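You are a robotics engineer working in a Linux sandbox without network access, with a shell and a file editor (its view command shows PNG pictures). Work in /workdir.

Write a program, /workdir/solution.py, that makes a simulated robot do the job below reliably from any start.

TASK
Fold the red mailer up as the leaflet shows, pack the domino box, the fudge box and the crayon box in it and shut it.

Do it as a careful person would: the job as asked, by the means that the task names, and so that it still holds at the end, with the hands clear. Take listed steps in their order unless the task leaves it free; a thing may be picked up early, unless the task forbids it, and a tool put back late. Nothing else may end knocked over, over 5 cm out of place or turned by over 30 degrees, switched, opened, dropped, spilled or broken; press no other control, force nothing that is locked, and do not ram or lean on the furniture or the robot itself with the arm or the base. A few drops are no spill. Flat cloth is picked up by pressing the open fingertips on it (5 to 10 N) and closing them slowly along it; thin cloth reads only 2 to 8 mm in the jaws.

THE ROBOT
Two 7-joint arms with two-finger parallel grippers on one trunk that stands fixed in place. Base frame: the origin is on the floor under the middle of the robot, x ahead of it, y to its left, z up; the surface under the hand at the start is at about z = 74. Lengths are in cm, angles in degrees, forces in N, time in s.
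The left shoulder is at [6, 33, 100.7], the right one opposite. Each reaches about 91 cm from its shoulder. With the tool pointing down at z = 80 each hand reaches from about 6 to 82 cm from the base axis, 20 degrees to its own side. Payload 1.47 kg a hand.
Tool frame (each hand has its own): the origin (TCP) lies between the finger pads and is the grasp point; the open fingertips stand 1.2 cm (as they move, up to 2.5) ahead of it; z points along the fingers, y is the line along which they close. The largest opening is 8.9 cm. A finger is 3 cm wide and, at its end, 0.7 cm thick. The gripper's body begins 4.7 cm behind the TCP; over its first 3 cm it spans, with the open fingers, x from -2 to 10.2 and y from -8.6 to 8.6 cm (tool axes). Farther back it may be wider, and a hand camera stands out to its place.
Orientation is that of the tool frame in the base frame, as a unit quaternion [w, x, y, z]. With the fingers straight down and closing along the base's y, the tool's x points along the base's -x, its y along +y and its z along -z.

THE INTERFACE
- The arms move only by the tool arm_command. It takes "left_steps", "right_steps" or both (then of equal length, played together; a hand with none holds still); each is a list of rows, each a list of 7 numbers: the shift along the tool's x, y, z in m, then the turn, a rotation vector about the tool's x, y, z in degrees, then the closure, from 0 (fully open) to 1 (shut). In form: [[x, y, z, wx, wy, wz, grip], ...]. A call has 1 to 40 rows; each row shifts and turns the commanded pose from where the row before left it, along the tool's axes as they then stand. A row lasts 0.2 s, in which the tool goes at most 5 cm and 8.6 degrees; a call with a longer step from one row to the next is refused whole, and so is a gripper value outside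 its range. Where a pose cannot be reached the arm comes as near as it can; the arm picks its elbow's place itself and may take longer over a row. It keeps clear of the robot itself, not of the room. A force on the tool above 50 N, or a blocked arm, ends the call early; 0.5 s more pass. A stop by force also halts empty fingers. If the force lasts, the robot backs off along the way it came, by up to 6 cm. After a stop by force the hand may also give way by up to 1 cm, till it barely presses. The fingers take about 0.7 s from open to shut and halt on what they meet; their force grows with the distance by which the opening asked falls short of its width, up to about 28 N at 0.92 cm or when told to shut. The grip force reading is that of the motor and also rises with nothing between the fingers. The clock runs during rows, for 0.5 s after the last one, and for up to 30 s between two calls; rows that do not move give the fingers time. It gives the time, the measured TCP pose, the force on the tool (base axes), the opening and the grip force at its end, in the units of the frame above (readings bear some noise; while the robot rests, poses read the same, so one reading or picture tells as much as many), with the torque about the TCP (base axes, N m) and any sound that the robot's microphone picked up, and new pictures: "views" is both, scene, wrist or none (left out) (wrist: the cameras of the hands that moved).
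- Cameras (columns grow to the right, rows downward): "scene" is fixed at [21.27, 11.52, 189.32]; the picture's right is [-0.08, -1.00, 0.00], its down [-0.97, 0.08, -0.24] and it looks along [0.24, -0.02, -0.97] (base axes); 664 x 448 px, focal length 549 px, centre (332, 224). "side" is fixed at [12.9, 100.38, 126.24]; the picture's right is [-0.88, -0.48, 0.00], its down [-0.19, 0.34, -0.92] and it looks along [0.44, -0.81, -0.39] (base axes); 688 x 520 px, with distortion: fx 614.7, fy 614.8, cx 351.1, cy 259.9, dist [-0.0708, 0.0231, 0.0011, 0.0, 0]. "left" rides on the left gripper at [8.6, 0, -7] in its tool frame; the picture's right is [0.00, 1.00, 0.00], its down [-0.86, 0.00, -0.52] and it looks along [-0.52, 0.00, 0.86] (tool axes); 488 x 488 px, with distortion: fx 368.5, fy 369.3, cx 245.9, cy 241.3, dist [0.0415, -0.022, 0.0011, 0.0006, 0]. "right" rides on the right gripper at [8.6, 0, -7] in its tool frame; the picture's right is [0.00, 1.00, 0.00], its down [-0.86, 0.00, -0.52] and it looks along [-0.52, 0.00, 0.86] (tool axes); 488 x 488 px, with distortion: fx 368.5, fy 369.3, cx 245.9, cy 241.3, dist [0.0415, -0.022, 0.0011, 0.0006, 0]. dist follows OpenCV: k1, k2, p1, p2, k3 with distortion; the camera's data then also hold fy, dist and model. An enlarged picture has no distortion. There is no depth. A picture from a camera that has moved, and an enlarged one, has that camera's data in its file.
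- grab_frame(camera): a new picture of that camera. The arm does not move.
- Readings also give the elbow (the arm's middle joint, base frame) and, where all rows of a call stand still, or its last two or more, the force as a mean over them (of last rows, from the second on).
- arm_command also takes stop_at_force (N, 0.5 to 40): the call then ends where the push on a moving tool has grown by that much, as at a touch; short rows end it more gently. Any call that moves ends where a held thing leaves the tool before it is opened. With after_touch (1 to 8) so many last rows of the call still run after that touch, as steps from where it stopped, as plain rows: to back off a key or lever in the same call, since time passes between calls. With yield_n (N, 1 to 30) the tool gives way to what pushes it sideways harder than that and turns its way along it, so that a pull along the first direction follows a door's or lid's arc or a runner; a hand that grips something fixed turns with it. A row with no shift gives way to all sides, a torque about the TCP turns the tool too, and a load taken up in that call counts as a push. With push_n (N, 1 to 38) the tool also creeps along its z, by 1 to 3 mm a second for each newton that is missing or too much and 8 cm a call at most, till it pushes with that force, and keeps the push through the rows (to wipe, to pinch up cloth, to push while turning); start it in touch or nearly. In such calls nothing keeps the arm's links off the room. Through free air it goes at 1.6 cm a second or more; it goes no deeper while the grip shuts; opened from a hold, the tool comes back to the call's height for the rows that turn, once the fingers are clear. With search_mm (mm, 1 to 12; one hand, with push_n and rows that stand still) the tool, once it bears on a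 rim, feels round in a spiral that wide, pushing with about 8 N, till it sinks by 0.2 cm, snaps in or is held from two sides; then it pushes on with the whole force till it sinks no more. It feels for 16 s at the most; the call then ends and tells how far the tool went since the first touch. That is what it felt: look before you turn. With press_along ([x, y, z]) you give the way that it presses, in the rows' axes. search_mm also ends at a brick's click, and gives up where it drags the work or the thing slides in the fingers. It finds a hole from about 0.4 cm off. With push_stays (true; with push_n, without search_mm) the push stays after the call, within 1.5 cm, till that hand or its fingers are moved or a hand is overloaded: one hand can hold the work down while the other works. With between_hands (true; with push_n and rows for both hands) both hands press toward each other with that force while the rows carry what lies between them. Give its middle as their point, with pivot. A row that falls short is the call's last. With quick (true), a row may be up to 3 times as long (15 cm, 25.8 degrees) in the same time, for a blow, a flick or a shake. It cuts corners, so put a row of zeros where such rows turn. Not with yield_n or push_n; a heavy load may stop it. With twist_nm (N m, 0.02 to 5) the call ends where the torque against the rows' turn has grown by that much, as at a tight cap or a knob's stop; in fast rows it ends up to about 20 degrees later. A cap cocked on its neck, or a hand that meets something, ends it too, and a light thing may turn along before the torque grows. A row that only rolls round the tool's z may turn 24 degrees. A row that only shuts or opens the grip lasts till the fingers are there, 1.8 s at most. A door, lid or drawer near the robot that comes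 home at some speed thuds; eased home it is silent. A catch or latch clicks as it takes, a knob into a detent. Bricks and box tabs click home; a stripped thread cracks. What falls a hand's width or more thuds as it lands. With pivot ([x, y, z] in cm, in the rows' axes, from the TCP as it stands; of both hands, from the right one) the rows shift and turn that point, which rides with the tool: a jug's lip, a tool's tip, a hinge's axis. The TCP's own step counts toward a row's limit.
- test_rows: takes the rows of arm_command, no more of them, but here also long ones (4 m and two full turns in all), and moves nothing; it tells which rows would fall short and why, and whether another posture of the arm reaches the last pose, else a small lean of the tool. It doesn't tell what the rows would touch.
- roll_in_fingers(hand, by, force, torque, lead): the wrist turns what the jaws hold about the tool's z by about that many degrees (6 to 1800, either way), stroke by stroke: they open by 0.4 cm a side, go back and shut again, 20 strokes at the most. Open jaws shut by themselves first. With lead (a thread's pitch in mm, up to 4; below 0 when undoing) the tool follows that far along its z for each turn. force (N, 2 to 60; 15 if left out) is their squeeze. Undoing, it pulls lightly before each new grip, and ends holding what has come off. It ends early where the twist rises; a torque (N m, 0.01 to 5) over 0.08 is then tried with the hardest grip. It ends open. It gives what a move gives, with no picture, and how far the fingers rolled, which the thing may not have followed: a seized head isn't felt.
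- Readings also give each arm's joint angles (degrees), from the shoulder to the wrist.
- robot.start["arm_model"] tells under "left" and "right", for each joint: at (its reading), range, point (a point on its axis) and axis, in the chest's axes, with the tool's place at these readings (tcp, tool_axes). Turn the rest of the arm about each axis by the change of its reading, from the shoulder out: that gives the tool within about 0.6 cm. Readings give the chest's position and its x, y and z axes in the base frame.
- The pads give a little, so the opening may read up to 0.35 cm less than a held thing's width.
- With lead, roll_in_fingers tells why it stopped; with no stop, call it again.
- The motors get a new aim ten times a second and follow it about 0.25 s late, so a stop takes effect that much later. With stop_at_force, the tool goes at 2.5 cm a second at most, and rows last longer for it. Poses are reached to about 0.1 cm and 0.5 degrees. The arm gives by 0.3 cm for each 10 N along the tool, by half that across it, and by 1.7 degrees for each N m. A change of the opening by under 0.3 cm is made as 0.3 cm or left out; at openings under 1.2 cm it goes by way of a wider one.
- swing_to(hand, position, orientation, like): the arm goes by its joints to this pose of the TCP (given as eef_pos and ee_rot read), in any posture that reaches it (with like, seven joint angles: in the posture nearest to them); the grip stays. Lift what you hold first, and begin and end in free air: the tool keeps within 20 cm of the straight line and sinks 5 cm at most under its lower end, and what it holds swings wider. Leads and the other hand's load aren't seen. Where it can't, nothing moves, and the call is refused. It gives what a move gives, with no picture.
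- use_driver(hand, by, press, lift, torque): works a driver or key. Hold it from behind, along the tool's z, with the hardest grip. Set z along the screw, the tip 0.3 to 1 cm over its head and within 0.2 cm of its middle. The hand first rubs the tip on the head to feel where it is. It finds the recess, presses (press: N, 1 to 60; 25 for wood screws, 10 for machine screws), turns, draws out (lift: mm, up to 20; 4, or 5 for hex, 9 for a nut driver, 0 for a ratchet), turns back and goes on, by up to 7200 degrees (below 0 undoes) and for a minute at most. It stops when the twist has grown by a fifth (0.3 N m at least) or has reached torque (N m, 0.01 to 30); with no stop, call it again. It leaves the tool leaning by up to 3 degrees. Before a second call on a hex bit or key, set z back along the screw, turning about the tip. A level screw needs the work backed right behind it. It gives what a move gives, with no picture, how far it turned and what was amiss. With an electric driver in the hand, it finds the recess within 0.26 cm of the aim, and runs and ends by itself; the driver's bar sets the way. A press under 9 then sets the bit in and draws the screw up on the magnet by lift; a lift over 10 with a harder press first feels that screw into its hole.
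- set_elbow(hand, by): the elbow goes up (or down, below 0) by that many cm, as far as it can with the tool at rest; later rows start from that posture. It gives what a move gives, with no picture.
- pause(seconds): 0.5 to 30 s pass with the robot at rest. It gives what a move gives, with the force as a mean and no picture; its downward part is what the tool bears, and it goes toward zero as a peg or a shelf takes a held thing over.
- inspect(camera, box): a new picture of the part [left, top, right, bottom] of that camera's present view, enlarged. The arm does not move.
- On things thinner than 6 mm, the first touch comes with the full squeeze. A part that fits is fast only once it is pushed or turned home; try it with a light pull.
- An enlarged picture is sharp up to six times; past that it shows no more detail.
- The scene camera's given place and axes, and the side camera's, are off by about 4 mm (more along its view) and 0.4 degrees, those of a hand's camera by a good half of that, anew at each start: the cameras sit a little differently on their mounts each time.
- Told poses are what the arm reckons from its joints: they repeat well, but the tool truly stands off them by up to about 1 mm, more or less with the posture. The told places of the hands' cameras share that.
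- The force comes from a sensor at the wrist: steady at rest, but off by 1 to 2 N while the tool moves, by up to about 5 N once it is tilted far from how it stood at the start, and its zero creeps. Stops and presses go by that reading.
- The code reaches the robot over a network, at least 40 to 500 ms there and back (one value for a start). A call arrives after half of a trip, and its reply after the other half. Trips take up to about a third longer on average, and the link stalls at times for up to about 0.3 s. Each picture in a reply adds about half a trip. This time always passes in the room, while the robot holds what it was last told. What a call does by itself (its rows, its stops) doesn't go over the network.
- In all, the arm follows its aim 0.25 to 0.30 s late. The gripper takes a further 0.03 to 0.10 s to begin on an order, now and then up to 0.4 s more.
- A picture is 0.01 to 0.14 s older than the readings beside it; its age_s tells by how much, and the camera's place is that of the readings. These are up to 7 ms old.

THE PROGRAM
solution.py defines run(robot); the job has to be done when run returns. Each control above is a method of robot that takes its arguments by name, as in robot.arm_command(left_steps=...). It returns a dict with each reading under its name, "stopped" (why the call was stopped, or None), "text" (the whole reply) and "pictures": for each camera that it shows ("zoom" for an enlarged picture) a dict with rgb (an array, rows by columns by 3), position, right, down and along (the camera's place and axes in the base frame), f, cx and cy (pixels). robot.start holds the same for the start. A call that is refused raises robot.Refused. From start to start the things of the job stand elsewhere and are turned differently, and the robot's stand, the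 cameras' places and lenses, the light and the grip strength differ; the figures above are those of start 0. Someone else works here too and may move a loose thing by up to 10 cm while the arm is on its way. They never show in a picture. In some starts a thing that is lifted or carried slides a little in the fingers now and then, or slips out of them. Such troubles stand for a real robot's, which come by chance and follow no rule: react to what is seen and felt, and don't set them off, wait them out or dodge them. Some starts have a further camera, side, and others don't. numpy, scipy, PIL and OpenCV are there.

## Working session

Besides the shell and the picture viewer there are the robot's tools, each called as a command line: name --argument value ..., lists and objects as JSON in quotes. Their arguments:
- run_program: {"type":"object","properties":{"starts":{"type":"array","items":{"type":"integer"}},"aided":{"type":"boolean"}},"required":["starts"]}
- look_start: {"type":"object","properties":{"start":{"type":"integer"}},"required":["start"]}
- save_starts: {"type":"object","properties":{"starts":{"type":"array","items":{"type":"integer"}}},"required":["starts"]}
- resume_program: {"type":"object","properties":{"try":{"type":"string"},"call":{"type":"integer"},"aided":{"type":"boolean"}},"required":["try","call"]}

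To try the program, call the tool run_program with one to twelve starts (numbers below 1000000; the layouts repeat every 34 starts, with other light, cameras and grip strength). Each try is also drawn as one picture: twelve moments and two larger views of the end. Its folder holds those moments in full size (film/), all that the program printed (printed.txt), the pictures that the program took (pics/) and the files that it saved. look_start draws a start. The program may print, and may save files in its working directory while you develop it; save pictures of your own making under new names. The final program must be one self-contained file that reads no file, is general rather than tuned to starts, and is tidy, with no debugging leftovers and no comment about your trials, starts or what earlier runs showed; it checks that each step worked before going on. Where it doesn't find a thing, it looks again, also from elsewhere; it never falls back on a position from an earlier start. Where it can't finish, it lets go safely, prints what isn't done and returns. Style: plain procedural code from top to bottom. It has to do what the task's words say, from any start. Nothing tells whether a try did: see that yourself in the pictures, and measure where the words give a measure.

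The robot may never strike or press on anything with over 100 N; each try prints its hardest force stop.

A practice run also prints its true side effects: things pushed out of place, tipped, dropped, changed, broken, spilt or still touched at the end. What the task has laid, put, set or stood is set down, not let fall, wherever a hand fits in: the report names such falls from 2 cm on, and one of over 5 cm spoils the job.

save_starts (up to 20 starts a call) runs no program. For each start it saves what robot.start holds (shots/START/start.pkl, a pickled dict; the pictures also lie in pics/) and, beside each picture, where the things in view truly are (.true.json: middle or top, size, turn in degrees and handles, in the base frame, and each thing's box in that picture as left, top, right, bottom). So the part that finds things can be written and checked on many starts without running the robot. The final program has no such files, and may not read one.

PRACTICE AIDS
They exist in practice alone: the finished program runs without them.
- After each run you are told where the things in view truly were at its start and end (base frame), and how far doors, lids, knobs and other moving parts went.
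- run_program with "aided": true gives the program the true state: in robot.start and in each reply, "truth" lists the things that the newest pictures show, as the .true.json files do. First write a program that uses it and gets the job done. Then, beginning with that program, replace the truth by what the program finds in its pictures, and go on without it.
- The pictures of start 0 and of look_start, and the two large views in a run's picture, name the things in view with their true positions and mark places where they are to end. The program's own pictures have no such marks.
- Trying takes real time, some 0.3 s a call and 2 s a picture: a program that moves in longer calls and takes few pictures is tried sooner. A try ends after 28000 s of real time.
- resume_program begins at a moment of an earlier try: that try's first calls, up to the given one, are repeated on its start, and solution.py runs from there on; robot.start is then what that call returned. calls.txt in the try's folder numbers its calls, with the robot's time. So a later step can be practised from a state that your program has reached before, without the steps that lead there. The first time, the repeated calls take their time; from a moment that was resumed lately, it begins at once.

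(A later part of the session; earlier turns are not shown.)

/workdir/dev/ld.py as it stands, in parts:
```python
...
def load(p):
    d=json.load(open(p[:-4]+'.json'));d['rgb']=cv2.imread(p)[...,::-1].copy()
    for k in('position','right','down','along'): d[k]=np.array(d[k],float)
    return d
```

View /workdir/tmp/a.png

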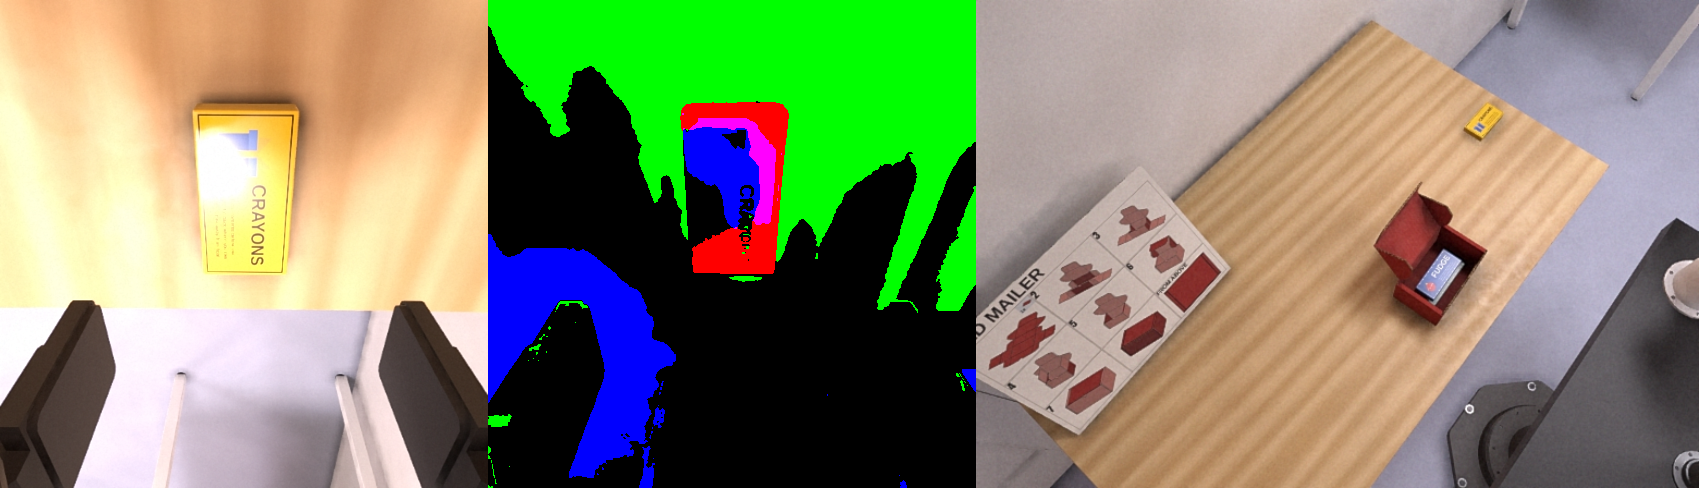

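save_starts --starts '[2000,2001,2002,2003,2004,2005,2006,2007,2008,2009,2010,2011,2012,2013,2014,2015,2016,2017,2018,2019]'

```text
shots/2000: start.pkl, pics/000_scene.true.json, pics/000_right.true.json, pics/000_left.true.json, pics/000_side.true.json
shots/2001: start.pkl, pics/000_scene.true.json, pics/000_right.true.json, pics/000_left.true.json, pics/000_side.true.json
shots/2002: start.pkl, pics/000_scene.true.json, pics/000_right.true.json, pics/000_left.true.json, pics/000_side.true.json
shots/2003: start.pkl, pics/000_scene.true.json, pics/000_right.true.json, pics/000_left.true.json, pics/000_side.true.json
shots/2004: start.pkl, pics/000_scene.true.json, pics/000_right.true.json, pics/000_left.true.json, pics/000_side.true.json
shots/2005: start.pkl, pics/000_scene.true.json, pics/000_right.true.json, pics/000_left.true.json, pics/000_side.true.json
shots/2006: start.pkl, pics/000_scene.true.json, pics/000_right.true.json, pics/000_left.true.json, pics/000_side.true.json
shots/2007: start.pkl, pics/000_scene.true.json, pics/000_right.true.json, pics/000_left.true.json, pics/000_side.true.json
shots/2008: start.pkl, pics/000_scene.true.json, pics/000_right.true.json, pics/000_left.true.json, pics/000_side.true.json
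shots/2009: start.pkl, pics/000_scene.true.json, pics/000_right.true.json, pics/000_left.true.json, pics/000_side.true.json
shots/2010: start.pkl, pics/000_scene.true.json, pics/000_right.true.json, pics/000_left.true.json, pics/000_side.true.json
shots/2011: start.pkl, pics/000_scene.true.json, pics/000_right.true.json, pics/000_left.true.json, pics/000_side.true.json
shots/2012: start.pkl, pics/000_scene.true.json, pics/000_right.true.json, pics/000_left.true.json, pics/000_side.true.json
shots/2013: start.pkl, pics/000_scene.true.json, pics/000_right.true.json, pics/000_left.true.json, pics/000_side.true.json
shots/2014: start.pkl, pics/000_scene.true.json, pics/000_right.true.json, pics/000_left.true.json, pics/000_side.true.json
shots/2015: start.pkl, pics/000_scene.true.json, pics/000_right.true.json, pics/000_left.true.json, pics/000_side.true.json
shots/2016: start.pkl, pics/000_scene.true.json, pics/000_right.true.json, pics/000_left.true.json, pics/000_side.true.json
shots/2017: start.pkl, pics/000_scene.true.json, pics/000_right.true.json, pics/000_left.true.json, pics/000_side.true.json
shots/2018: start.pkl, pics/000_scene.true.json, pics/000_right.true.json, pics/000_left.true.json, pics/000_side.true.json
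shots/2019: start.pkl, pics/000_scene.true.json, pics/000_right.true.json, pics/000_left.true.json, pics/000_side.true.json
```

```bash
cd /workdir; cat src/5_blank.py
```

```text
# ---------------------------------------------------------------- laying the blank ready

def plan_route(view):
    """The blank's way to the table's edge, turning where there is room, and where to fold it."""
    points = map_points()
    blocked = np.float32((view.clearance < 2.5)
                         | (points[..., 0] < max(ROBOT_STAND_X, view.edge - MOST_OVERHANG)))

    def nearest_free(shape, wish):
        cost = np.linalg.norm(points - wish, axis=-1) + 1e4 * mean_under(blocked, shape)
        return points.reshape(-1, 2)[cost.argmin()]

    work_place = np.append(nearest_free(stencil(BLANK, FACING, 30), BEST_WORK_PLACE), FACING)
    start = np.append(job.mailer[:2], wrapped(job.mailer[2], FACING))
    middle = np.array([0.0, 5.0])
    yaws = np.linspace(start[2], FACING, int(abs(start[2] - FACING) / 4) + 2)
    swept = np.max([stencil([panel - middle for panel in BLANK], yaw, 26) for yaw in yaws], axis=0)
    centre = nearest_free(swept, np.clip(to_base(middle, start), (0, -10), (52, 10)))
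    turn = [np.append(centre - to_base(middle, (0, 0, yaw)), yaw) for yaw in yaws]
    end = (view.edge + HALF_DEPTH + FRONT_HEIGHT - OVERHANG, 1, FACING)
    route = np.vstack([np.linspace(start, turn[0], 8), turn, np.linspace(turn[-1], end, 8)])
    return route, work_place


def in_corner(end, gap, lean):
    """A finger that skims the table in the corner between a side flap and the ear at this end.

    Open jaws push best, with the outer finger's pad, while the inner one stays above the card.
    """
    x, z = (12.85 - gap / 2, (gap / 2 + 0.3) * sin(lean)) if gap else (13.4, -0.4 * sin(lean))
    return pose(x, 6.95 * end, 0.11 + z, lean, roll=0, gap=gap)


def plan_stroke(route):
    """The part of the route that one hold can cover, and the two fingers' poses for it.

    The fingers stand in opposite corners. Those corners are alike after half a turn, which
    serves while the blank points away from the robot.
    """
    to_go = route[:, 2] - FACING
    if abs(to_go[0]) > 94:
        route = route[np.abs(to_go) > 84] - [0, 0, 180 * np.sign(to_go[0])]
    diagonal = -1 if route[:, 2].mean() > FACING else 1
    fingers = []
    for hand in SIDE:
        options = [in_corner(diagonal * hand, *jaws) for jaws in ((5, 5), (8.5, 3), (0, -20))]
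        options = [at for at in options if all(
            spare_reach(hand, shifted(at, x=1.2, y=1.2 * diagonal * hand, z=6), place) > 1
            for place in route)]
        require(options, "the mailer is out of reach")
        fingers.append(options[0])
    return route, fingers


def slide_blank(route):
    """Push the blank along the route with two fingers. Tells whether they got to its end."""
    stroke, fingers = plan_stroke(route)
    trim = np.zeros(2)

    def cage(place, out=0.0, up=0.0):
        return (place, *(shifted(at, x=out, y=out * np.sign(at[1]), z=up + extra)
                         for at, extra in zip(fingers, trim.clip(-0.18, 0.18))))

    def too_high_by():
        return np.array([measured(hand)[2] - at[2] for hand, at in zip(SIDE, fingers)])

    job.place = stroke[0]
    for hand, at in zip(SIDE, cage(job.place, 1.2, 6)[1:]):
        move(hand, within_reach(hand, changed(at, z=16)))
        raise_elbow(hand)
        travel(hand, at)
    if not is_still_at(route[0]):
        return False
    move_hands(SIDE, [cage(job.place, 1.2, 0.7)], step=1.5)
    trim -= too_high_by() - 0.7
    move_hands(SIDE, [cage(job.place, 1.2)], step=0.1)
    if not is_still_at(route[0]):
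        return False
    move_hands(SIDE, [cage(job.place)], step=0.4)
    for stretch in np.array_split(stroke, 5):
        trim -= 0.5 * too_high_by()
        move_hands(SIDE, [cage(place) for place in stretch], step=0.9)
    move_hands(SIDE, [cage(job.place, 0.6, 0.1), cage(job.place, 1.2, 6)], step=1.5)
    return len(stroke) == len(route)


def under_front(angle, depth=1.4):
    """Open jaws with the front wall's edge, raised to this angle, lying on the lower finger."""
    tilt = min(37, 90 - angle)
    y = -HALF_DEPTH - FRONT_HEIGHT * cos(angle) - CARD / 2 * sin(angle)
    z = CARD / 2 + FRONT_HEIGHT * sin(angle) - CARD / 2 * cos(angle)
    return pose(3.5, y + depth * sin(tilt) + 3 * cos(tilt),
                z - depth * cos(tilt) + 3 * sin(tilt), pitch=-tilt, gap=6)


def lay_blank_ready():
    """Make room, then pin the flat blank at the table's edge with its front wall overhanging."""
    require(any(calibrate_scene_camera() for _ in range(3)), "the cameras disagree on the mailer")
    for _ in range(14):
        view = survey(list(BOXES))
        view.boxes.update(search_with_hands([name for name in BOXES if name not in view.boxes]))
        route, job.work_place = plan_route(view)
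        swept = distance_from(sum(drawn(BLANK, place) for place in route)) < 2
        busy = np.float32(swept) + work_area(job.work_place)
        in_the_way = [name for name, place in view.boxes.items()
                      if (drawn([box_outline(name)], place) * busy).any()]
        if in_the_way:
            put_aside(in_the_way, view, busy)
        elif slide_blank(route):
            above_edge = shifted(under_front(0), y=-1.6, z=6)
            travel(LEFT, pose(12, 6, 6, lean=20, roll=0))
            move(RIGHT, changed(above_edge, z=12, pitch=0))
            raise_elbow(RIGHT)
            travel(RIGHT, above_edge)
            hold_down(LEFT, pose(3, -1, 0, lean=40, pitch=10, roll=0), 0.7)
            if track_mailer() and np.all(np.abs(job.place - route[-1]) < (1, 2, 3.5)):
                return
    raise RuntimeError("the blank doesn't get to the table's edge")
```

save_starts --starts '[2020,2021,2022,2023,2024,2025,2026,2027,2028,2029,2030,2031,2032,2033,2034,2035,2036,2037,2038,2039]'

```text
shots/2020: start.pkl, pics/000_scene.true.json, pics/000_right.true.json, pics/000_left.true.json, pics/000_side.true.json
shots/2021: start.pkl, pics/000_scene.true.json, pics/000_right.true.json, pics/000_left.true.json, pics/000_side.true.json
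shots/2022: start.pkl, pics/000_scene.true.json, pics/000_right.true.json, pics/000_left.true.json, pics/000_side.true.json
shots/2023: start.pkl, pics/000_scene.true.json, pics/000_right.true.json, pics/000_left.true.json, pics/000_side.true.json
shots/2024: start.pkl, pics/000_scene.true.json, pics/000_right.true.json, pics/000_left.true.json, pics/000_side.true.json
shots/2025: start.pkl, pics/000_scene.true.json, pics/000_right.true.json, pics/000_left.true.json, pics/000_side.true.json
shots/2026: start.pkl, pics/000_scene.true.json, pics/000_right.true.json, pics/000_left.true.json, pics/000_side.true.json
shots/2027: start.pkl, pics/000_scene.true.json, pics/000_right.true.json, pics/000_left.true.json, pics/000_side.true.json
shots/2028: start.pkl, pics/000_scene.true.json, pics/000_right.true.json, pics/000_left.true.json, pics/000_side.true.json
shots/2029: start.pkl, pics/000_scene.true.json, pics/000_right.true.json, pics/000_left.true.json, pics/000_side.true.json
shots/2030: start.pkl, pics/000_scene.true.json, pics/000_right.true.json, pics/000_left.true.json, pics/000_side.true.json
shots/2031: start.pkl, pics/000_scene.true.json, pics/000_right.true.json, pics/000_left.true.json, pics/000_side.true.json
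shots/2032: start.pkl, pics/000_scene.true.json, pics/000_right.true.json, pics/000_left.true.json, pics/000_side.true.json
shots/2033: start.pkl, pics/000_scene.true.json, pics/000_right.true.json, pics/000_left.true.json, pics/000_side.true.json
shots/2034: start.pkl, pics/000_scene.true.json, pics/000_right.true.json, pics/000_left.true.json, pics/000_side.true.json
shots/2035: start.pkl, pics/000_scene.true.json, pics/000_right.true.json, pics/000_left.true.json, pics/000_side.true.json
shots/2036: start.pkl, pics/000_scene.true.json, pics/000_right.true.json, pics/000_left.true.json, pics/000_side.true.json
shots/2037: start.pkl, pics/000_scene.true.json, pics/000_right.true.json, pics/000_left.true.json, pics/000_side.true.json
shots/2038: start.pkl, pics/000_scene.true.json, pics/000_right.true.json, pics/000_left.true.json, pics/000_side.true.json
shots/2039: start.pkl, pics/000_scene.true.json, pics/000_right.true.json, pics/000_left.true.json, pics/000_side.true.json
```

```bash
cd /workdir && cat > dev/cams.py <<'E'
import glob,json,re,numpy as np
C={}
for f in glob.glob('runs/*/pics/000_scene.json')+glob.glob('shots/*/pics/*scene.json'):
    n=int(re.search(r'(?:start|shots/)(\d+)',f).group(1));C[n]=np.array(json.load(open(f))['position'])
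el={n:np.degrees(np.arctan2(p[2]-74,np.hypot(p[0]-48,p[1]))) for n,p in C.items()}
print(len(C),*['%d(L%d):%.0f%s'%(n,n%34,el[n],C[n].round().astype(int).tolist()) for n in sorted(el,key=el.get)[:8]])
E
python3 dev/cams.py; python3 - <<'E'
import cv2,numpy as np
d='/workdir/runs/097_start1108/pics/'
cv2.imwrite('/workdir/tmp/a.png',np.hstack([cv2.imread(d+'000_scene.png'),cv2.resize(cv2.imread(d+'000_side.png'),(593,448))]))
E
cat runs/097_start1108/pics/000_side.json
```

```text
110 1108(L20):33[11, 126, 160] 2008(L2):65[35, 47, 181] 2000(L28):66[7, 26, 185] 22(L22):67[15, 30, 181] 19(L19):67[86, -33, 196] 1102(L14):68[38, 43, 182] 1024(L4):68[-7, -21, 217] 2027(L21):68[24, 37, 183]
{"position": [-9.61, 96.01, 106.29], "right": [-0.7127, -0.7014, 0.0], "down": [-0.124, 0.126, -0.9843], "along": [0.6904, -0.7015, -0.1767], "f": 616.2, "cx": 351.1, "cy": 259.9, "fy": 616.3, "dist": [-0.0708, 0.0231, 0.0011, 0.0, 0], "model": "radial", "age_s": 0.086}
```

View /workdir/tmp/a.png

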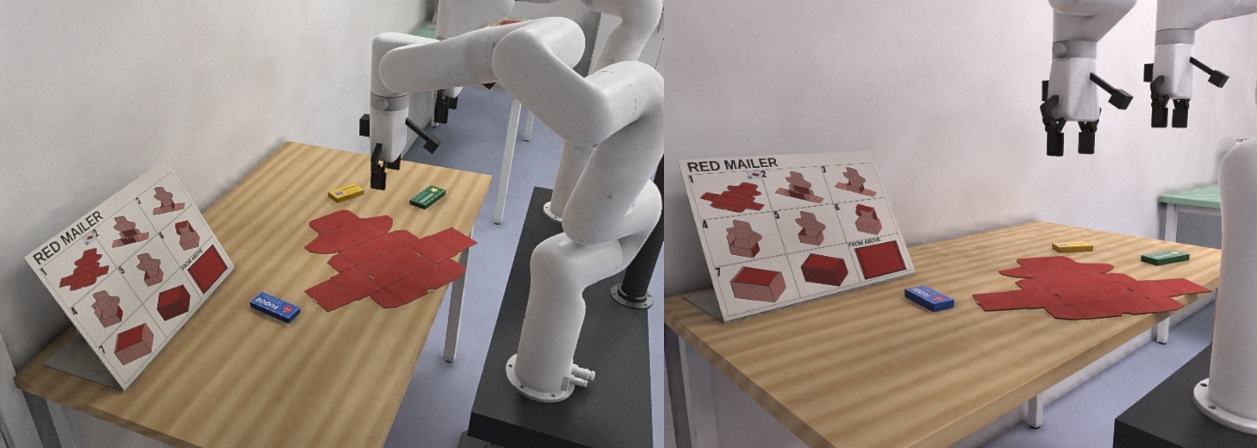

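```bash
cd /workdir; ls; wc -l src/*.py solution.py; cat src/4_boxes.py
```

```text
__pycache__
bak
dev
pics
runs
shots
solution.py
src
start0
tmp
   166 src/1_model.py
   216 src/2_motion.py
   331 src/3_vision.py
   119 src/4_boxes.py
   120 src/5_blank.py
   299 src/6_fold.py
   167 src/7_run.py
  1418 solution.py
  2836 total
# ---------------------------------------------------------------- handling the boxes

def clear_of_mailer(hand, at, place):
    """Whether the open gripper stays off the folded mailer."""
    if not job.folds or np.linalg.norm(place[:2] - job.mailer[:2]) > 30:
        return True
    position, axes = tcp_of(hand, at, place)
    points = np.vstack([along_edges(solid) for solid in mailer_solids(job.mailer, job.folds)])
    x, y, z = ((points - position) @ axes).T
    in_fingers = (abs(x) < 2.5) & (abs(y) < np.minimum(9, at[6] / 2 + 3 - 0.8 * z))
    in_body = (z < -4.5) & (x > -4.5) & (x < 11) & (abs(y) < 5.5)
    return not (in_fingers | in_body).any()


def plan_grasp(name, boxes, hands=tuple(SIDE)):
    """The plainest grasp across a box's width that is in reach and clear of other things."""
    width = BOXES[name][1]
    others = np.vstack([to_base(along_edges(box_outline(other), 0.5), place)
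                        for other, place in boxes.items() if other != name] + [[[0, 0]]])
    best = None
    for lean, skew, pitch, offset, hand, flip in itertools.product(
            (0, 15, 25, 35, 45, 52), (0, -12, 12, -24, 24), (0, -6, 6), (0, -2.5, 2.5),
            hands, (0, 180)):
        yaw = wrapped(boxes[name][2] + flip + skew, FACING - 70 * hand)
        wrist_turn = abs(yaw - FACING + 70 * hand)
        detour = lean / 10 + abs(skew) / 6 + abs(pitch) / 2 + abs(offset)
        cost = detour + wrist_turn / 200 + abs(boxes[name][1] + 33 * hand) / 60
        if wrist_turn > 115 or (best and cost > best.cost):
            continue
        place = np.append(to_base(np.array([offset, 0]), boxes[name]), yaw)
        z = 0.4 + 1.4 * sin(lean) + (width / 2 + 0.6) * abs(sin(pitch))
        grip = pose(0, 0, z, lean, pitch, 90, width)
        beside = np.abs(from_base(others, place))
        gap = min([8.5, *(2 * (beside[beside[:, 0] < 2.2 + lean / 30, 1] - 1.6))])
        reach = min(spare_reach(hand, drawn_back(grip, distance), place) for distance in (0, 22))
        cost += 3 * max(0, 2 - reach)
        if (reach > 0.4 and gap > (width + 3 * abs(sin(skew))) / cos(skew) + 1.2
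                and (not best or cost < best.cost)
                and clear_of_mailer(hand, with_jaws(grip, gap), place)):
            best = SimpleNamespace(name=name, hand=hand, place=place, grip=grip, cost=cost,
                                   opened=with_jaws(grip, gap), upright=detour == 0)
    return best


def holds(grasp):
    """Whether the jaws stand at the box's width; a slanted grasp may leave it a little askew."""
    extra = reading(grasp.hand, "finger_gap") - BOXES[grasp.name][1]
    return -0.55 < extra < (0.35 if grasp.upright else 1.1)


def pick_up(grasp, boxes):
    """Take a close look at a box and grip it. Returns the grasp made, or None if it failed."""
    name, hand = grasp.name, grasp.hand
    job.place = grasp.place
    travel(hand, drawn_back(grasp.opened, 22), drawn_back(grasp.opened, 10))
    seen = find_boxes(hand_picture(hand), [name])
    if seen and np.linalg.norm(seen[name][:2] - boxes[name][:2]) < 4:
        grasp = plan_grasp(name, {**boxes, **seen}, [hand])
        if grasp:
            job.place = grasp.place
            move(hand, drawn_back(grasp.opened, 5))
            if not move(hand, grasp.opened, step=0.5, touch=8):
                set_jaws(hand, BOXES[name][1] - 1.2)
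                if holds(grasp):
                    return grasp
            let_go(hand, grasp.opened[6])
    park(hand)
    return None


def set_down(grasp, place):
    """Carry a held box to a place on the table, just above the other boxes, and let go of it."""
    hand = grasp.hand
    resting = with_jaws(grasp.grip, job.gap[hand])
    carried = shifted(resting, z=2.5)
    move(hand, changed(aimed(hand), z=carried[2]), step=1)
    if holds(grasp):
        move_hands([hand], [(place, carried)], step=2)
    if holds(grasp):
        move(hand, resting, step=0.4, touch=6)
    let_go(hand, BOXES[grasp.name][1] + 2)
    park(hand)


def free_spot(grasp, view, busy):
    """Where the hand can put a box so that it is out of the way and easy to take again."""
    points, hand = map_points(), grasp.hand
    others = sum((drawn([box_outline(name)], place) for name, place in view.boxes.items()
                  if name != grasp.name), np.zeros(MAP_SHAPE))
    blocked = np.float32((view.room < 2.5) | (distance_from(busy) < 1.5)
                         | (distance_from(others) < 5))
    stretch = np.linalg.norm(points - shoulder(hand)[:2], axis=-1)
    handy = (stretch > 30) & (stretch < 63) & (points[..., 1] * hand < -12)
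    score = (np.minimum(view.room, 8) - 0.3 * np.linalg.norm(points - (50, -40 * hand), axis=-1)
             - 1e3 * ~handy)
    outline = box_outline(grasp.name) + [from_base(view.boxes[grasp.name][:2], grasp.place)[0], 0]
    yaws = [FACING - 90 * hand, FACING]
    value, spot = best_place([score - 1e4 * mean_under(blocked, stencil([outline], yaw, 10))
                              for yaw in yaws], yaws)
    require(value > -500, f"there is no room to put the {grasp.name} aside")
    return spot


def put_aside(names, view, busy):
    """Move the easiest of the named boxes to a free spot."""
    grasps = [grasp for grasp in (plan_grasp(name, view.boxes) for name in names) if grasp]
    require(grasps, f"the {names[0]} is out of reach")
    grasp = min(grasps, key=lambda candidate: candidate.cost)
    free_spot(grasp, view, busy)
    grasp = pick_up(grasp, view.boxes)
    if grasp:
        set_down(grasp, free_spot(grasp, view, busy))


def work_area(place):
    """The part of the table over which the hands pass low while they fold the mailer."""
    return drawn([rectangle(-31, 31, -14, 13), rectangle(-17, 24, 13, 31)], place)
```

```bash
cd /workdir; cat src/7_run.py; cat src/2_motion.py
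```

```text
# ---------------------------------------------------------------- packing and shutting

def lower_into_mailer(grasp, layer):
    """Set a held box down on what the mailer holds already. Tells whether it got there."""
    hand = grasp.hand
    above = pose(0, -0.1, 9.2, gap=job.gap[hand])
    way_in = [changed(above, x=26, y=-6, z=3), changed(above, x=19, y=-4, z=3),
              changed(above, x=16.5, y=-4), changed(above, y=-4), above]
    rest = grasp.grip[2] + CARD + layer * BOX_HEIGHT
    nudge(hand, z=2.5)
    job.place = job.mailer
    move(hand, way_in[0], step=2)
    if holds(grasp) and track_mailer():
        move(hand, *way_in[1:], changed(above, z=rest + 3), step=2.5)
        if holds(grasp):
            move(hand, changed(above, z=rest - 0.6), step=0.3, touch=5)
        if holds(grasp) and measured(hand)[2] < rest + 2.6:
            set_jaws(hand, BOXES[grasp.name][1] + 0.5)
            way_out = changed(aimed(hand), z=12)
            move(hand, way_out, changed(way_out, y=-5), changed(way_out, x=24, y=-5), step=2)
            return is_still_at(job.place, within=2)
        move(hand, *way_in[::-1], step=2)
    set_down(grasp, grasp.place)
    return False


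def seen_inside(name):
    """Whether the box's colour shows in the mailer's opening, as when it has slipped in."""
    job.place = job.mailer
    travel(RIGHT, pose(20, -8, 24, roll=180), pose(0, -2, 24, pitch=15, roll=180))
    picture = hand_picture(RIGHT)
    park(RIGHT)
    colour = from_above(picture, colour_masks(picture), 3)[BOXES[name][2]]
    return colour[drawn([rectangle(-7, 7, -5, 5)], job.mailer) > 0].mean() > 0.08


def pack_box(name):
    """Put one box in the mailer. One that can't be taken from straight above is moved first."""
    layer = list(BOXES).index(name)
    for _ in range(7):
        view = survey(list(BOXES)[layer:])
        if name not in view.boxes:
            if seen_inside(name):
                return
            view.boxes.update(search_with_hands([name]))
            require(name in view.boxes, f"the {name} can't be found")
        grasp = plan_grasp(name, view.boxes)
        if grasp and grasp.upright:
            grasp = pick_up(grasp, view.boxes)
            if grasp and lower_into_mailer(grasp, layer):
                return
        else:
            put_aside([name] if grasp else list(view.boxes), view, work_area(job.mailer))
    raise RuntimeError(f"the {name} doesn't go in")


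def over_ridge(lid, tuck):
    """One fingertip on the tuck flap and the other on the lid, for these angles of the two."""
    flap = lid + tuck
    on_flap = from_ridge(lid, flap, 4, CARD / 2) + (np.interp(flap, (75, 105), (0.6, 0)), 0)
    on_lid = from_ridge(lid, lid, -4.7, CARD / 2)
    span = on_lid - on_flap if lid >= 40 else np.array([5, np.interp(lid, (0, 25), (1.3, 0))])
    return pose(1, *(on_flap + span / 2 + (0, 0.3)), 15, -bearing(span), 90, np.linalg.norm(span))


def brace_mailer():
    """Push the left wall a little, to be sure where it is, then bear down on its narrow top."""
    beside = pose(8.66, 0.3, 5.5, lean=70, roll=0)
    above = changed(beside, x=7.9, y=-1, z=10)
    survey([])
    job.place = job.mailer
    travel(LEFT, changed(above, x=20, y=-3, z=14), shifted(beside, x=2))
    require(is_still_at(job.place, within=1), "the mailer has been moved")
    job.place = np.append(to_base(np.array([0.6, 0]), job.place), job.place[2])
    move(LEFT, beside, step=0.3)
    move(LEFT, shifted(beside, x=0.6), changed(above, x=9.3), above, step=1.5)
    move(LEFT, changed(above, z=7.4), step=0.2)
    require(measured(LEFT)[2] > 7.65, "the finger missed the left wall's top")


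def looks_shut():
    """Whether, seen from its side, no card stands out of the shut mailer's outline."""
    job.folds.update(lid=90, tuck=90)
    travel(RIGHT, changed(aimed(RIGHT), x=12), pose(16, 0, 12, lean=65, gap=FULL_GAP))
    picture = hand_picture(RIGHT)
    seen = fit_mailer(picture, job.place)
    if not seen:
        return False
    patches = cv2.connectedComponents(np.uint8(colour_masks(picture)["red"]))[1]
    card = np.argwhere(patches == np.bincount(patches[patches > 0]).argmax())[:, ::-1]
    beyond = outside_by(picture, card, mailer_solids(seen.place, seen.folds))
    return np.mean(beyond * pixel_size_at(picture, seen.place) > 1) < 0.01


def shut_lid():
    """Swing the lid over, steer its tuck flap in behind the front wall and press the lid down."""
    def pressing(lid):
        return pose(0, HALF_DEPTH - 6 * sin(lid) - 2.85, LID_HINGE_Z + 6 * cos(lid) - 0.63,
                    pitch=-15, gap=6)

    lids, tucks = (-50, -20, 0, 25, 37, 46, 60), (52, 60, 72, 100, 124, 123, 117)
    path = [over_ridge(lid, np.interp(lid, lids, tucks)) for lid in range(-54, 61, 3)]
    travel(RIGHT, changed(path[0], x=22, z=24), changed(path[0], x=16), path[0])
    move(RIGHT, *path, step=0.6)
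    move(RIGHT, *map(pressing, (66, 75, 85, 90, 92)), step=0.3)
    nudge(RIGHT, step=0.5, z=11)
    nudge(LEFT, z=5)
    park(LEFT)
    require(looks_shut(), "the lid has sprung open again")


# What is done, by which function, and how often it may be tried.
STEPS = [("laying the blank ready", lay_blank_ready, 3),
         ("raising the front wall", raise_front, 1),
         ("raising the back wall", raise_back, 1),
         ("folding the ears in", fold_all_ears, 1),
         ("closing the right wall", close_right_side, 1),
         ("closing the left wall", close_left_side, 1),
         ("folding the lid's wings", fold_wings, 1),
         ("folding the tuck flap", crease_tuck, 1),
         *((f"packing the {name}", partial(pack_box, name), 2) for name in BOXES),
         ("steadying the mailer", brace_mailer, 3),
         ("shutting the lid", shut_lid, 1)]


def begin(robot):
    job.robot, job.reply = robot, robot.start
    job.place = np.array([*BEST_WORK_PLACE, FACING])
    job.aim = {hand: measured_tcp(hand) for hand in SIDE}
    job.gap = {hand: reading(hand, "finger_gap") for hand in SIDE}
    job.roll = {hand: 180 * hand + FACING for hand in SIDE}
    job.folds, job.springy = {}, {}
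    job.clicks = 0


def withdraw():
    """Let go of whatever is held and take the hands clear."""
    def release(hand):
        if aimed(hand)[2] < 25:
            let_go(hand, min(FULL_GAP, reading(hand, "finger_gap") + 1.5))

    for hand in sorted(SIDE, key=lambda hand: -aimed(hand)[0]):
        for action in (release, park):
            try:
                action(hand)
            except (RuntimeError, job.robot.Refused) as trouble:
                print(f"The {SIDE[hand]} hand is hindered: {trouble}")


def attempt(name, step):
    try:
        step()
    except (RuntimeError, job.robot.Refused) as trouble:
        print(f"Trouble while {name}: {trouble}.")
        withdraw()
        return False
    return True


def run(robot):
    begin(robot)
    for number, (name, step, tries) in enumerate(STEPS):
        if not any(attempt(name, step) for _ in range(tries)):
            print("Not done:", ", ".join(left[0] for left in STEPS[number:]))
            return
    withdraw()
    print("The mailer is folded, packed and shut.")
# ---------------------------------------------------------------- moving the hands

def pose(x, y, z, lean=0, pitch=0, roll=90, gap=0):
    return np.array([x, y, z, lean, pitch, roll, gap], float)


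def changed(old, **fields):
    return np.array([fields.get(name, value) for name, value in zip(POSE_FIELDS, old)], float)


def shifted(old, **fields):
    return old + [fields.get(name, 0) for name in POSE_FIELDS]


def mirrored(hand, own):
    return own * [hand, 1, 1, hand, 1, hand, 1]


def tool_axes(at):
    tilt = Rotation.from_euler("XYZ", [-at[4], at[3], at[5]], degrees=True).as_matrix()
    return tilt[:, [1, 0, 2]] * [1, 1, -1]


def tool_angles(axes, roll_near):
    """Lean, pitch and roll of a tool with these axes."""
    x, y, z = Rotation.from_matrix(axes[:, [1, 0, 2]] * [1, 1, -1]).as_euler("XYZ", degrees=True)
    return y, -x, wrapped(z, roll_near)


def tip_length(gap):
    """How far the fingertips stand ahead of the TCP: they swing on an arc as they close."""
    return 5.5 * sin(98.55 - 48.7 * gap / FULL_GAP) - 2.99


def with_jaws(at, gap):
    """The pose that results when only the jaws move."""
    tips = at[:3] + tool_axes(at)[:, 2] * (tip_length(gap) - tip_length(at[6]))
    return pose(*tips, *at[3:6], gap)


def drawn_back(at, distance):
    """The pose with the fingers drawn back along their length."""
    return pose(*(at[:3] - distance * tool_axes(at)[:, 2]), *at[3:])


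def tcp_of(hand, at, place):
    at = mirrored(hand, at)
    axes = yaw_matrix(place[2]) @ tool_axes(at)
    return to_base(at[:3], place) - axes[:, 2] * tip_length(at[6]), axes


def pose_of(hand, position, axes, gap):
    tips = from_base(position + axes[:, 2] * tip_length(gap), job.place)
    angles = tool_angles(yaw_matrix(-job.place[2]) @ axes, job.roll[hand] - job.place[2])
    return mirrored(hand, pose(*tips, *angles, gap))


def reading(hand, name):
    return job.reply[f"{SIDE[hand]}_{name}"]


def measured_tcp(hand):
    return (np.array(reading(hand, "eef_pos"), float),
            Rotation.from_quat(np.roll(reading(hand, "ee_rot"), -1)).as_matrix())


def measured(hand):
    return pose_of(hand, *measured_tcp(hand), reading(hand, "finger_gap"))


def aimed(hand):
    return pose_of(hand, *job.aim[hand], job.gap[hand])


def shoulder(hand):
    return np.array([6.0, -33.0 * hand, 100.7])


def spare_reach(hand, at, place):
    """How much farther the arm could stretch, or fold up, with the hand at this pose."""
    position, axes = tcp_of(hand, at, place)
    arm = position - shoulder(hand)
    along = arm @ axes[:, 2]
    across = np.linalg.norm(arm - along * axes[:, 2])
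    to_wrist = np.hypot(along - 25.5, across - 7.6)
    return min(ARM_STRETCHED - to_wrist, to_wrist - ARM_FOLDED)


def within_reach(hand, at):
    """A pose in free air, moved aside if the arm would be near its limits there."""
    options = [shifted(at, x=x, y=y) for x, y in itertools.product((0, -5, 5), repeat=2)]
    return max(options, key=lambda option: min(1.5, spare_reach(hand, option, job.place)))


def row_to(hand, at, place):
    """The row of arm_command that takes the hand's aim to this pose."""
    (old_position, old_axes), (position, axes) = job.aim[hand], tcp_of(hand, at, place)
    job.aim[hand], job.gap[hand], job.roll[hand] = (position, axes), at[6], hand * at[5] + place[2]
    turn = Rotation.from_matrix(old_axes.T @ axes).as_rotvec(degrees=True)
    closure = np.clip(1 - at[6] / FULL_GAP, 0, 1)
    return np.r_[(position - old_position) @ old_axes / 100, turn, closure].tolist()


def move_hands(hands, stations, step=3.0, touch=None):
    """Go through stations of (place, a pose for each hand) in rows of at most `step` cm.

    With `touch` (N) the move ends where it meets that force, and then returns True.
    """
    path = [np.concatenate([job.place] + [aimed(hand) for hand in hands])]
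    for station in stations:
        goal = np.concatenate(station)
        frame, poses = (goal - path[-1])[:3], (goal - path[-1])[3:].reshape(-1, 7)
        way = (np.linalg.norm(poses[:, :3], axis=1).max() + np.linalg.norm(frame[:2])
               + 0.3 * abs(frame[2]))
        turn = np.abs(poses[:, 3:6]).sum(axis=1).max() + abs(frame[2])
        path.extend(np.linspace(path[-1], goal, int(max(way / step, turn / 8)) + 2)[1:])
    path = path[1:]
    options = {"stop_at_force": touch} if touch else {}
    restarts = 0
    while path:
        rows = {f"{SIDE[hand]}_steps": [row_to(hand, point[3 + 7 * i:10 + 7 * i], point[:3])
                                        for point in path[:40]] for i, hand in enumerate(hands)}
        job.reply = job.robot.arm_command(**rows, **options)
        text = job.reply["text"]
        job.clicks += len(re.findall(r"heard:.*click", text))
        cut = re.search(r"(?:stopped in|out of reach.*?) rows? (\d+)", text)
        done = int(cut.group(1)) if cut else min(40, len(path))
        last = path[done - 1]
        job.place = last[:3]
        if cut or job.reply["stopped"]:
            for i, hand in enumerate(hands):
                job.aim[hand], job.roll[hand] = measured_tcp(hand), hand * last[8 + 7 * i] + last[2]
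            if touch and "as much as was asked" in text:
                return True
            restarts += 1
            require("left the tool" in text and restarts < 4,
                    job.reply["stopped"] or "a pose is out of the arm's reach")
            done -= 1
        path = path[done:]
    return False


def move(hand, *poses, step=3.0, touch=None):
    return move_hands([hand], [(job.place, at) for at in poses], step, touch)


def nudge(hand, step=1.0, **fields):
    move(hand, shifted(aimed(hand), **fields), step=step)


def swing(hand, at, place, like):
    position, axes = tcp_of(hand, changed(at, gap=job.gap[hand]), place)
    job.reply = job.robot.swing_to(
        hand=SIDE[hand], position=position.tolist(), like=list(like),
        orientation=np.roll(Rotation.from_matrix(axes).as_quat(), 1).tolist())
    job.aim[hand], job.roll[hand] = (position, axes), hand * at[5] + place[2]


def settle(hand):
    """Rows are relative, so in free air take out whatever error they have gathered."""
    error = np.abs(measured(hand) - aimed(hand))
    if error[:3].max() > 0.15 or error[3:6].max() > 0.6:
        swing(hand, aimed(hand), job.place, reading(hand, "joint angles"))


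def raise_elbow(hand):
    """In free air, put the elbow upright again; a twisted arm can't reach close to the robot."""
    like = np.array(reading(hand, "joint angles"), float)
    like[[0, 2, 4]] = bearing(job.aim[hand][0] - shoulder(hand)), 0, 0
    with suppress(job.robot.Refused):
        swing(hand, aimed(hand), job.place, like.tolist())


def travel(hand, *poses):
    """Move through free air."""
    move(hand, *poses)
    settle(hand)


def park(*hands):
    """Take free hands up and back beside the robot, out of the scene camera's way."""
    for hand in hands:
        for height in (18, 22, 26):
            if aimed(hand)[2] < height:
                move(hand, within_reach(hand, changed(aimed(hand), z=height)))
            with suppress(job.robot.Refused):
                swing(hand, pose(58, 0, 26), (24, 0, FACING), UPRIGHT_ELBOW)
                break
        else:
            raise RuntimeError(f"the {SIDE[hand]} arm finds no way back")


def set_jaws(hand, gap):
    """Move the jaws alone and return the opening that they reach."""
    move(hand, with_jaws(aimed(hand), gap))
    return reading(hand, "finger_gap")


def pinch(hand, part, bear_down=0.3):
    """Shut the jaws on a part of the mailer; bearing down steadies it on the table."""
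    require(set_jaws(hand, 0) > 0.12, f"the fingers missed the {part}")
    nudge(hand, z=-bear_down)


def hold_down(hand, at, depth):
    """Press the card to the table with the closed fingertips."""
    z = CARD + np.abs(tool_axes(at)[2, :2]) @ (1.45, 0.55)
    travel(hand, changed(at, z=z + 3))
    move(hand, changed(at, z=z - depth), step=0.4)


def let_go(hand, gap=3.0):
    set_jaws(hand, gap)
    travel(hand, drawn_back(aimed(hand), 9))
```

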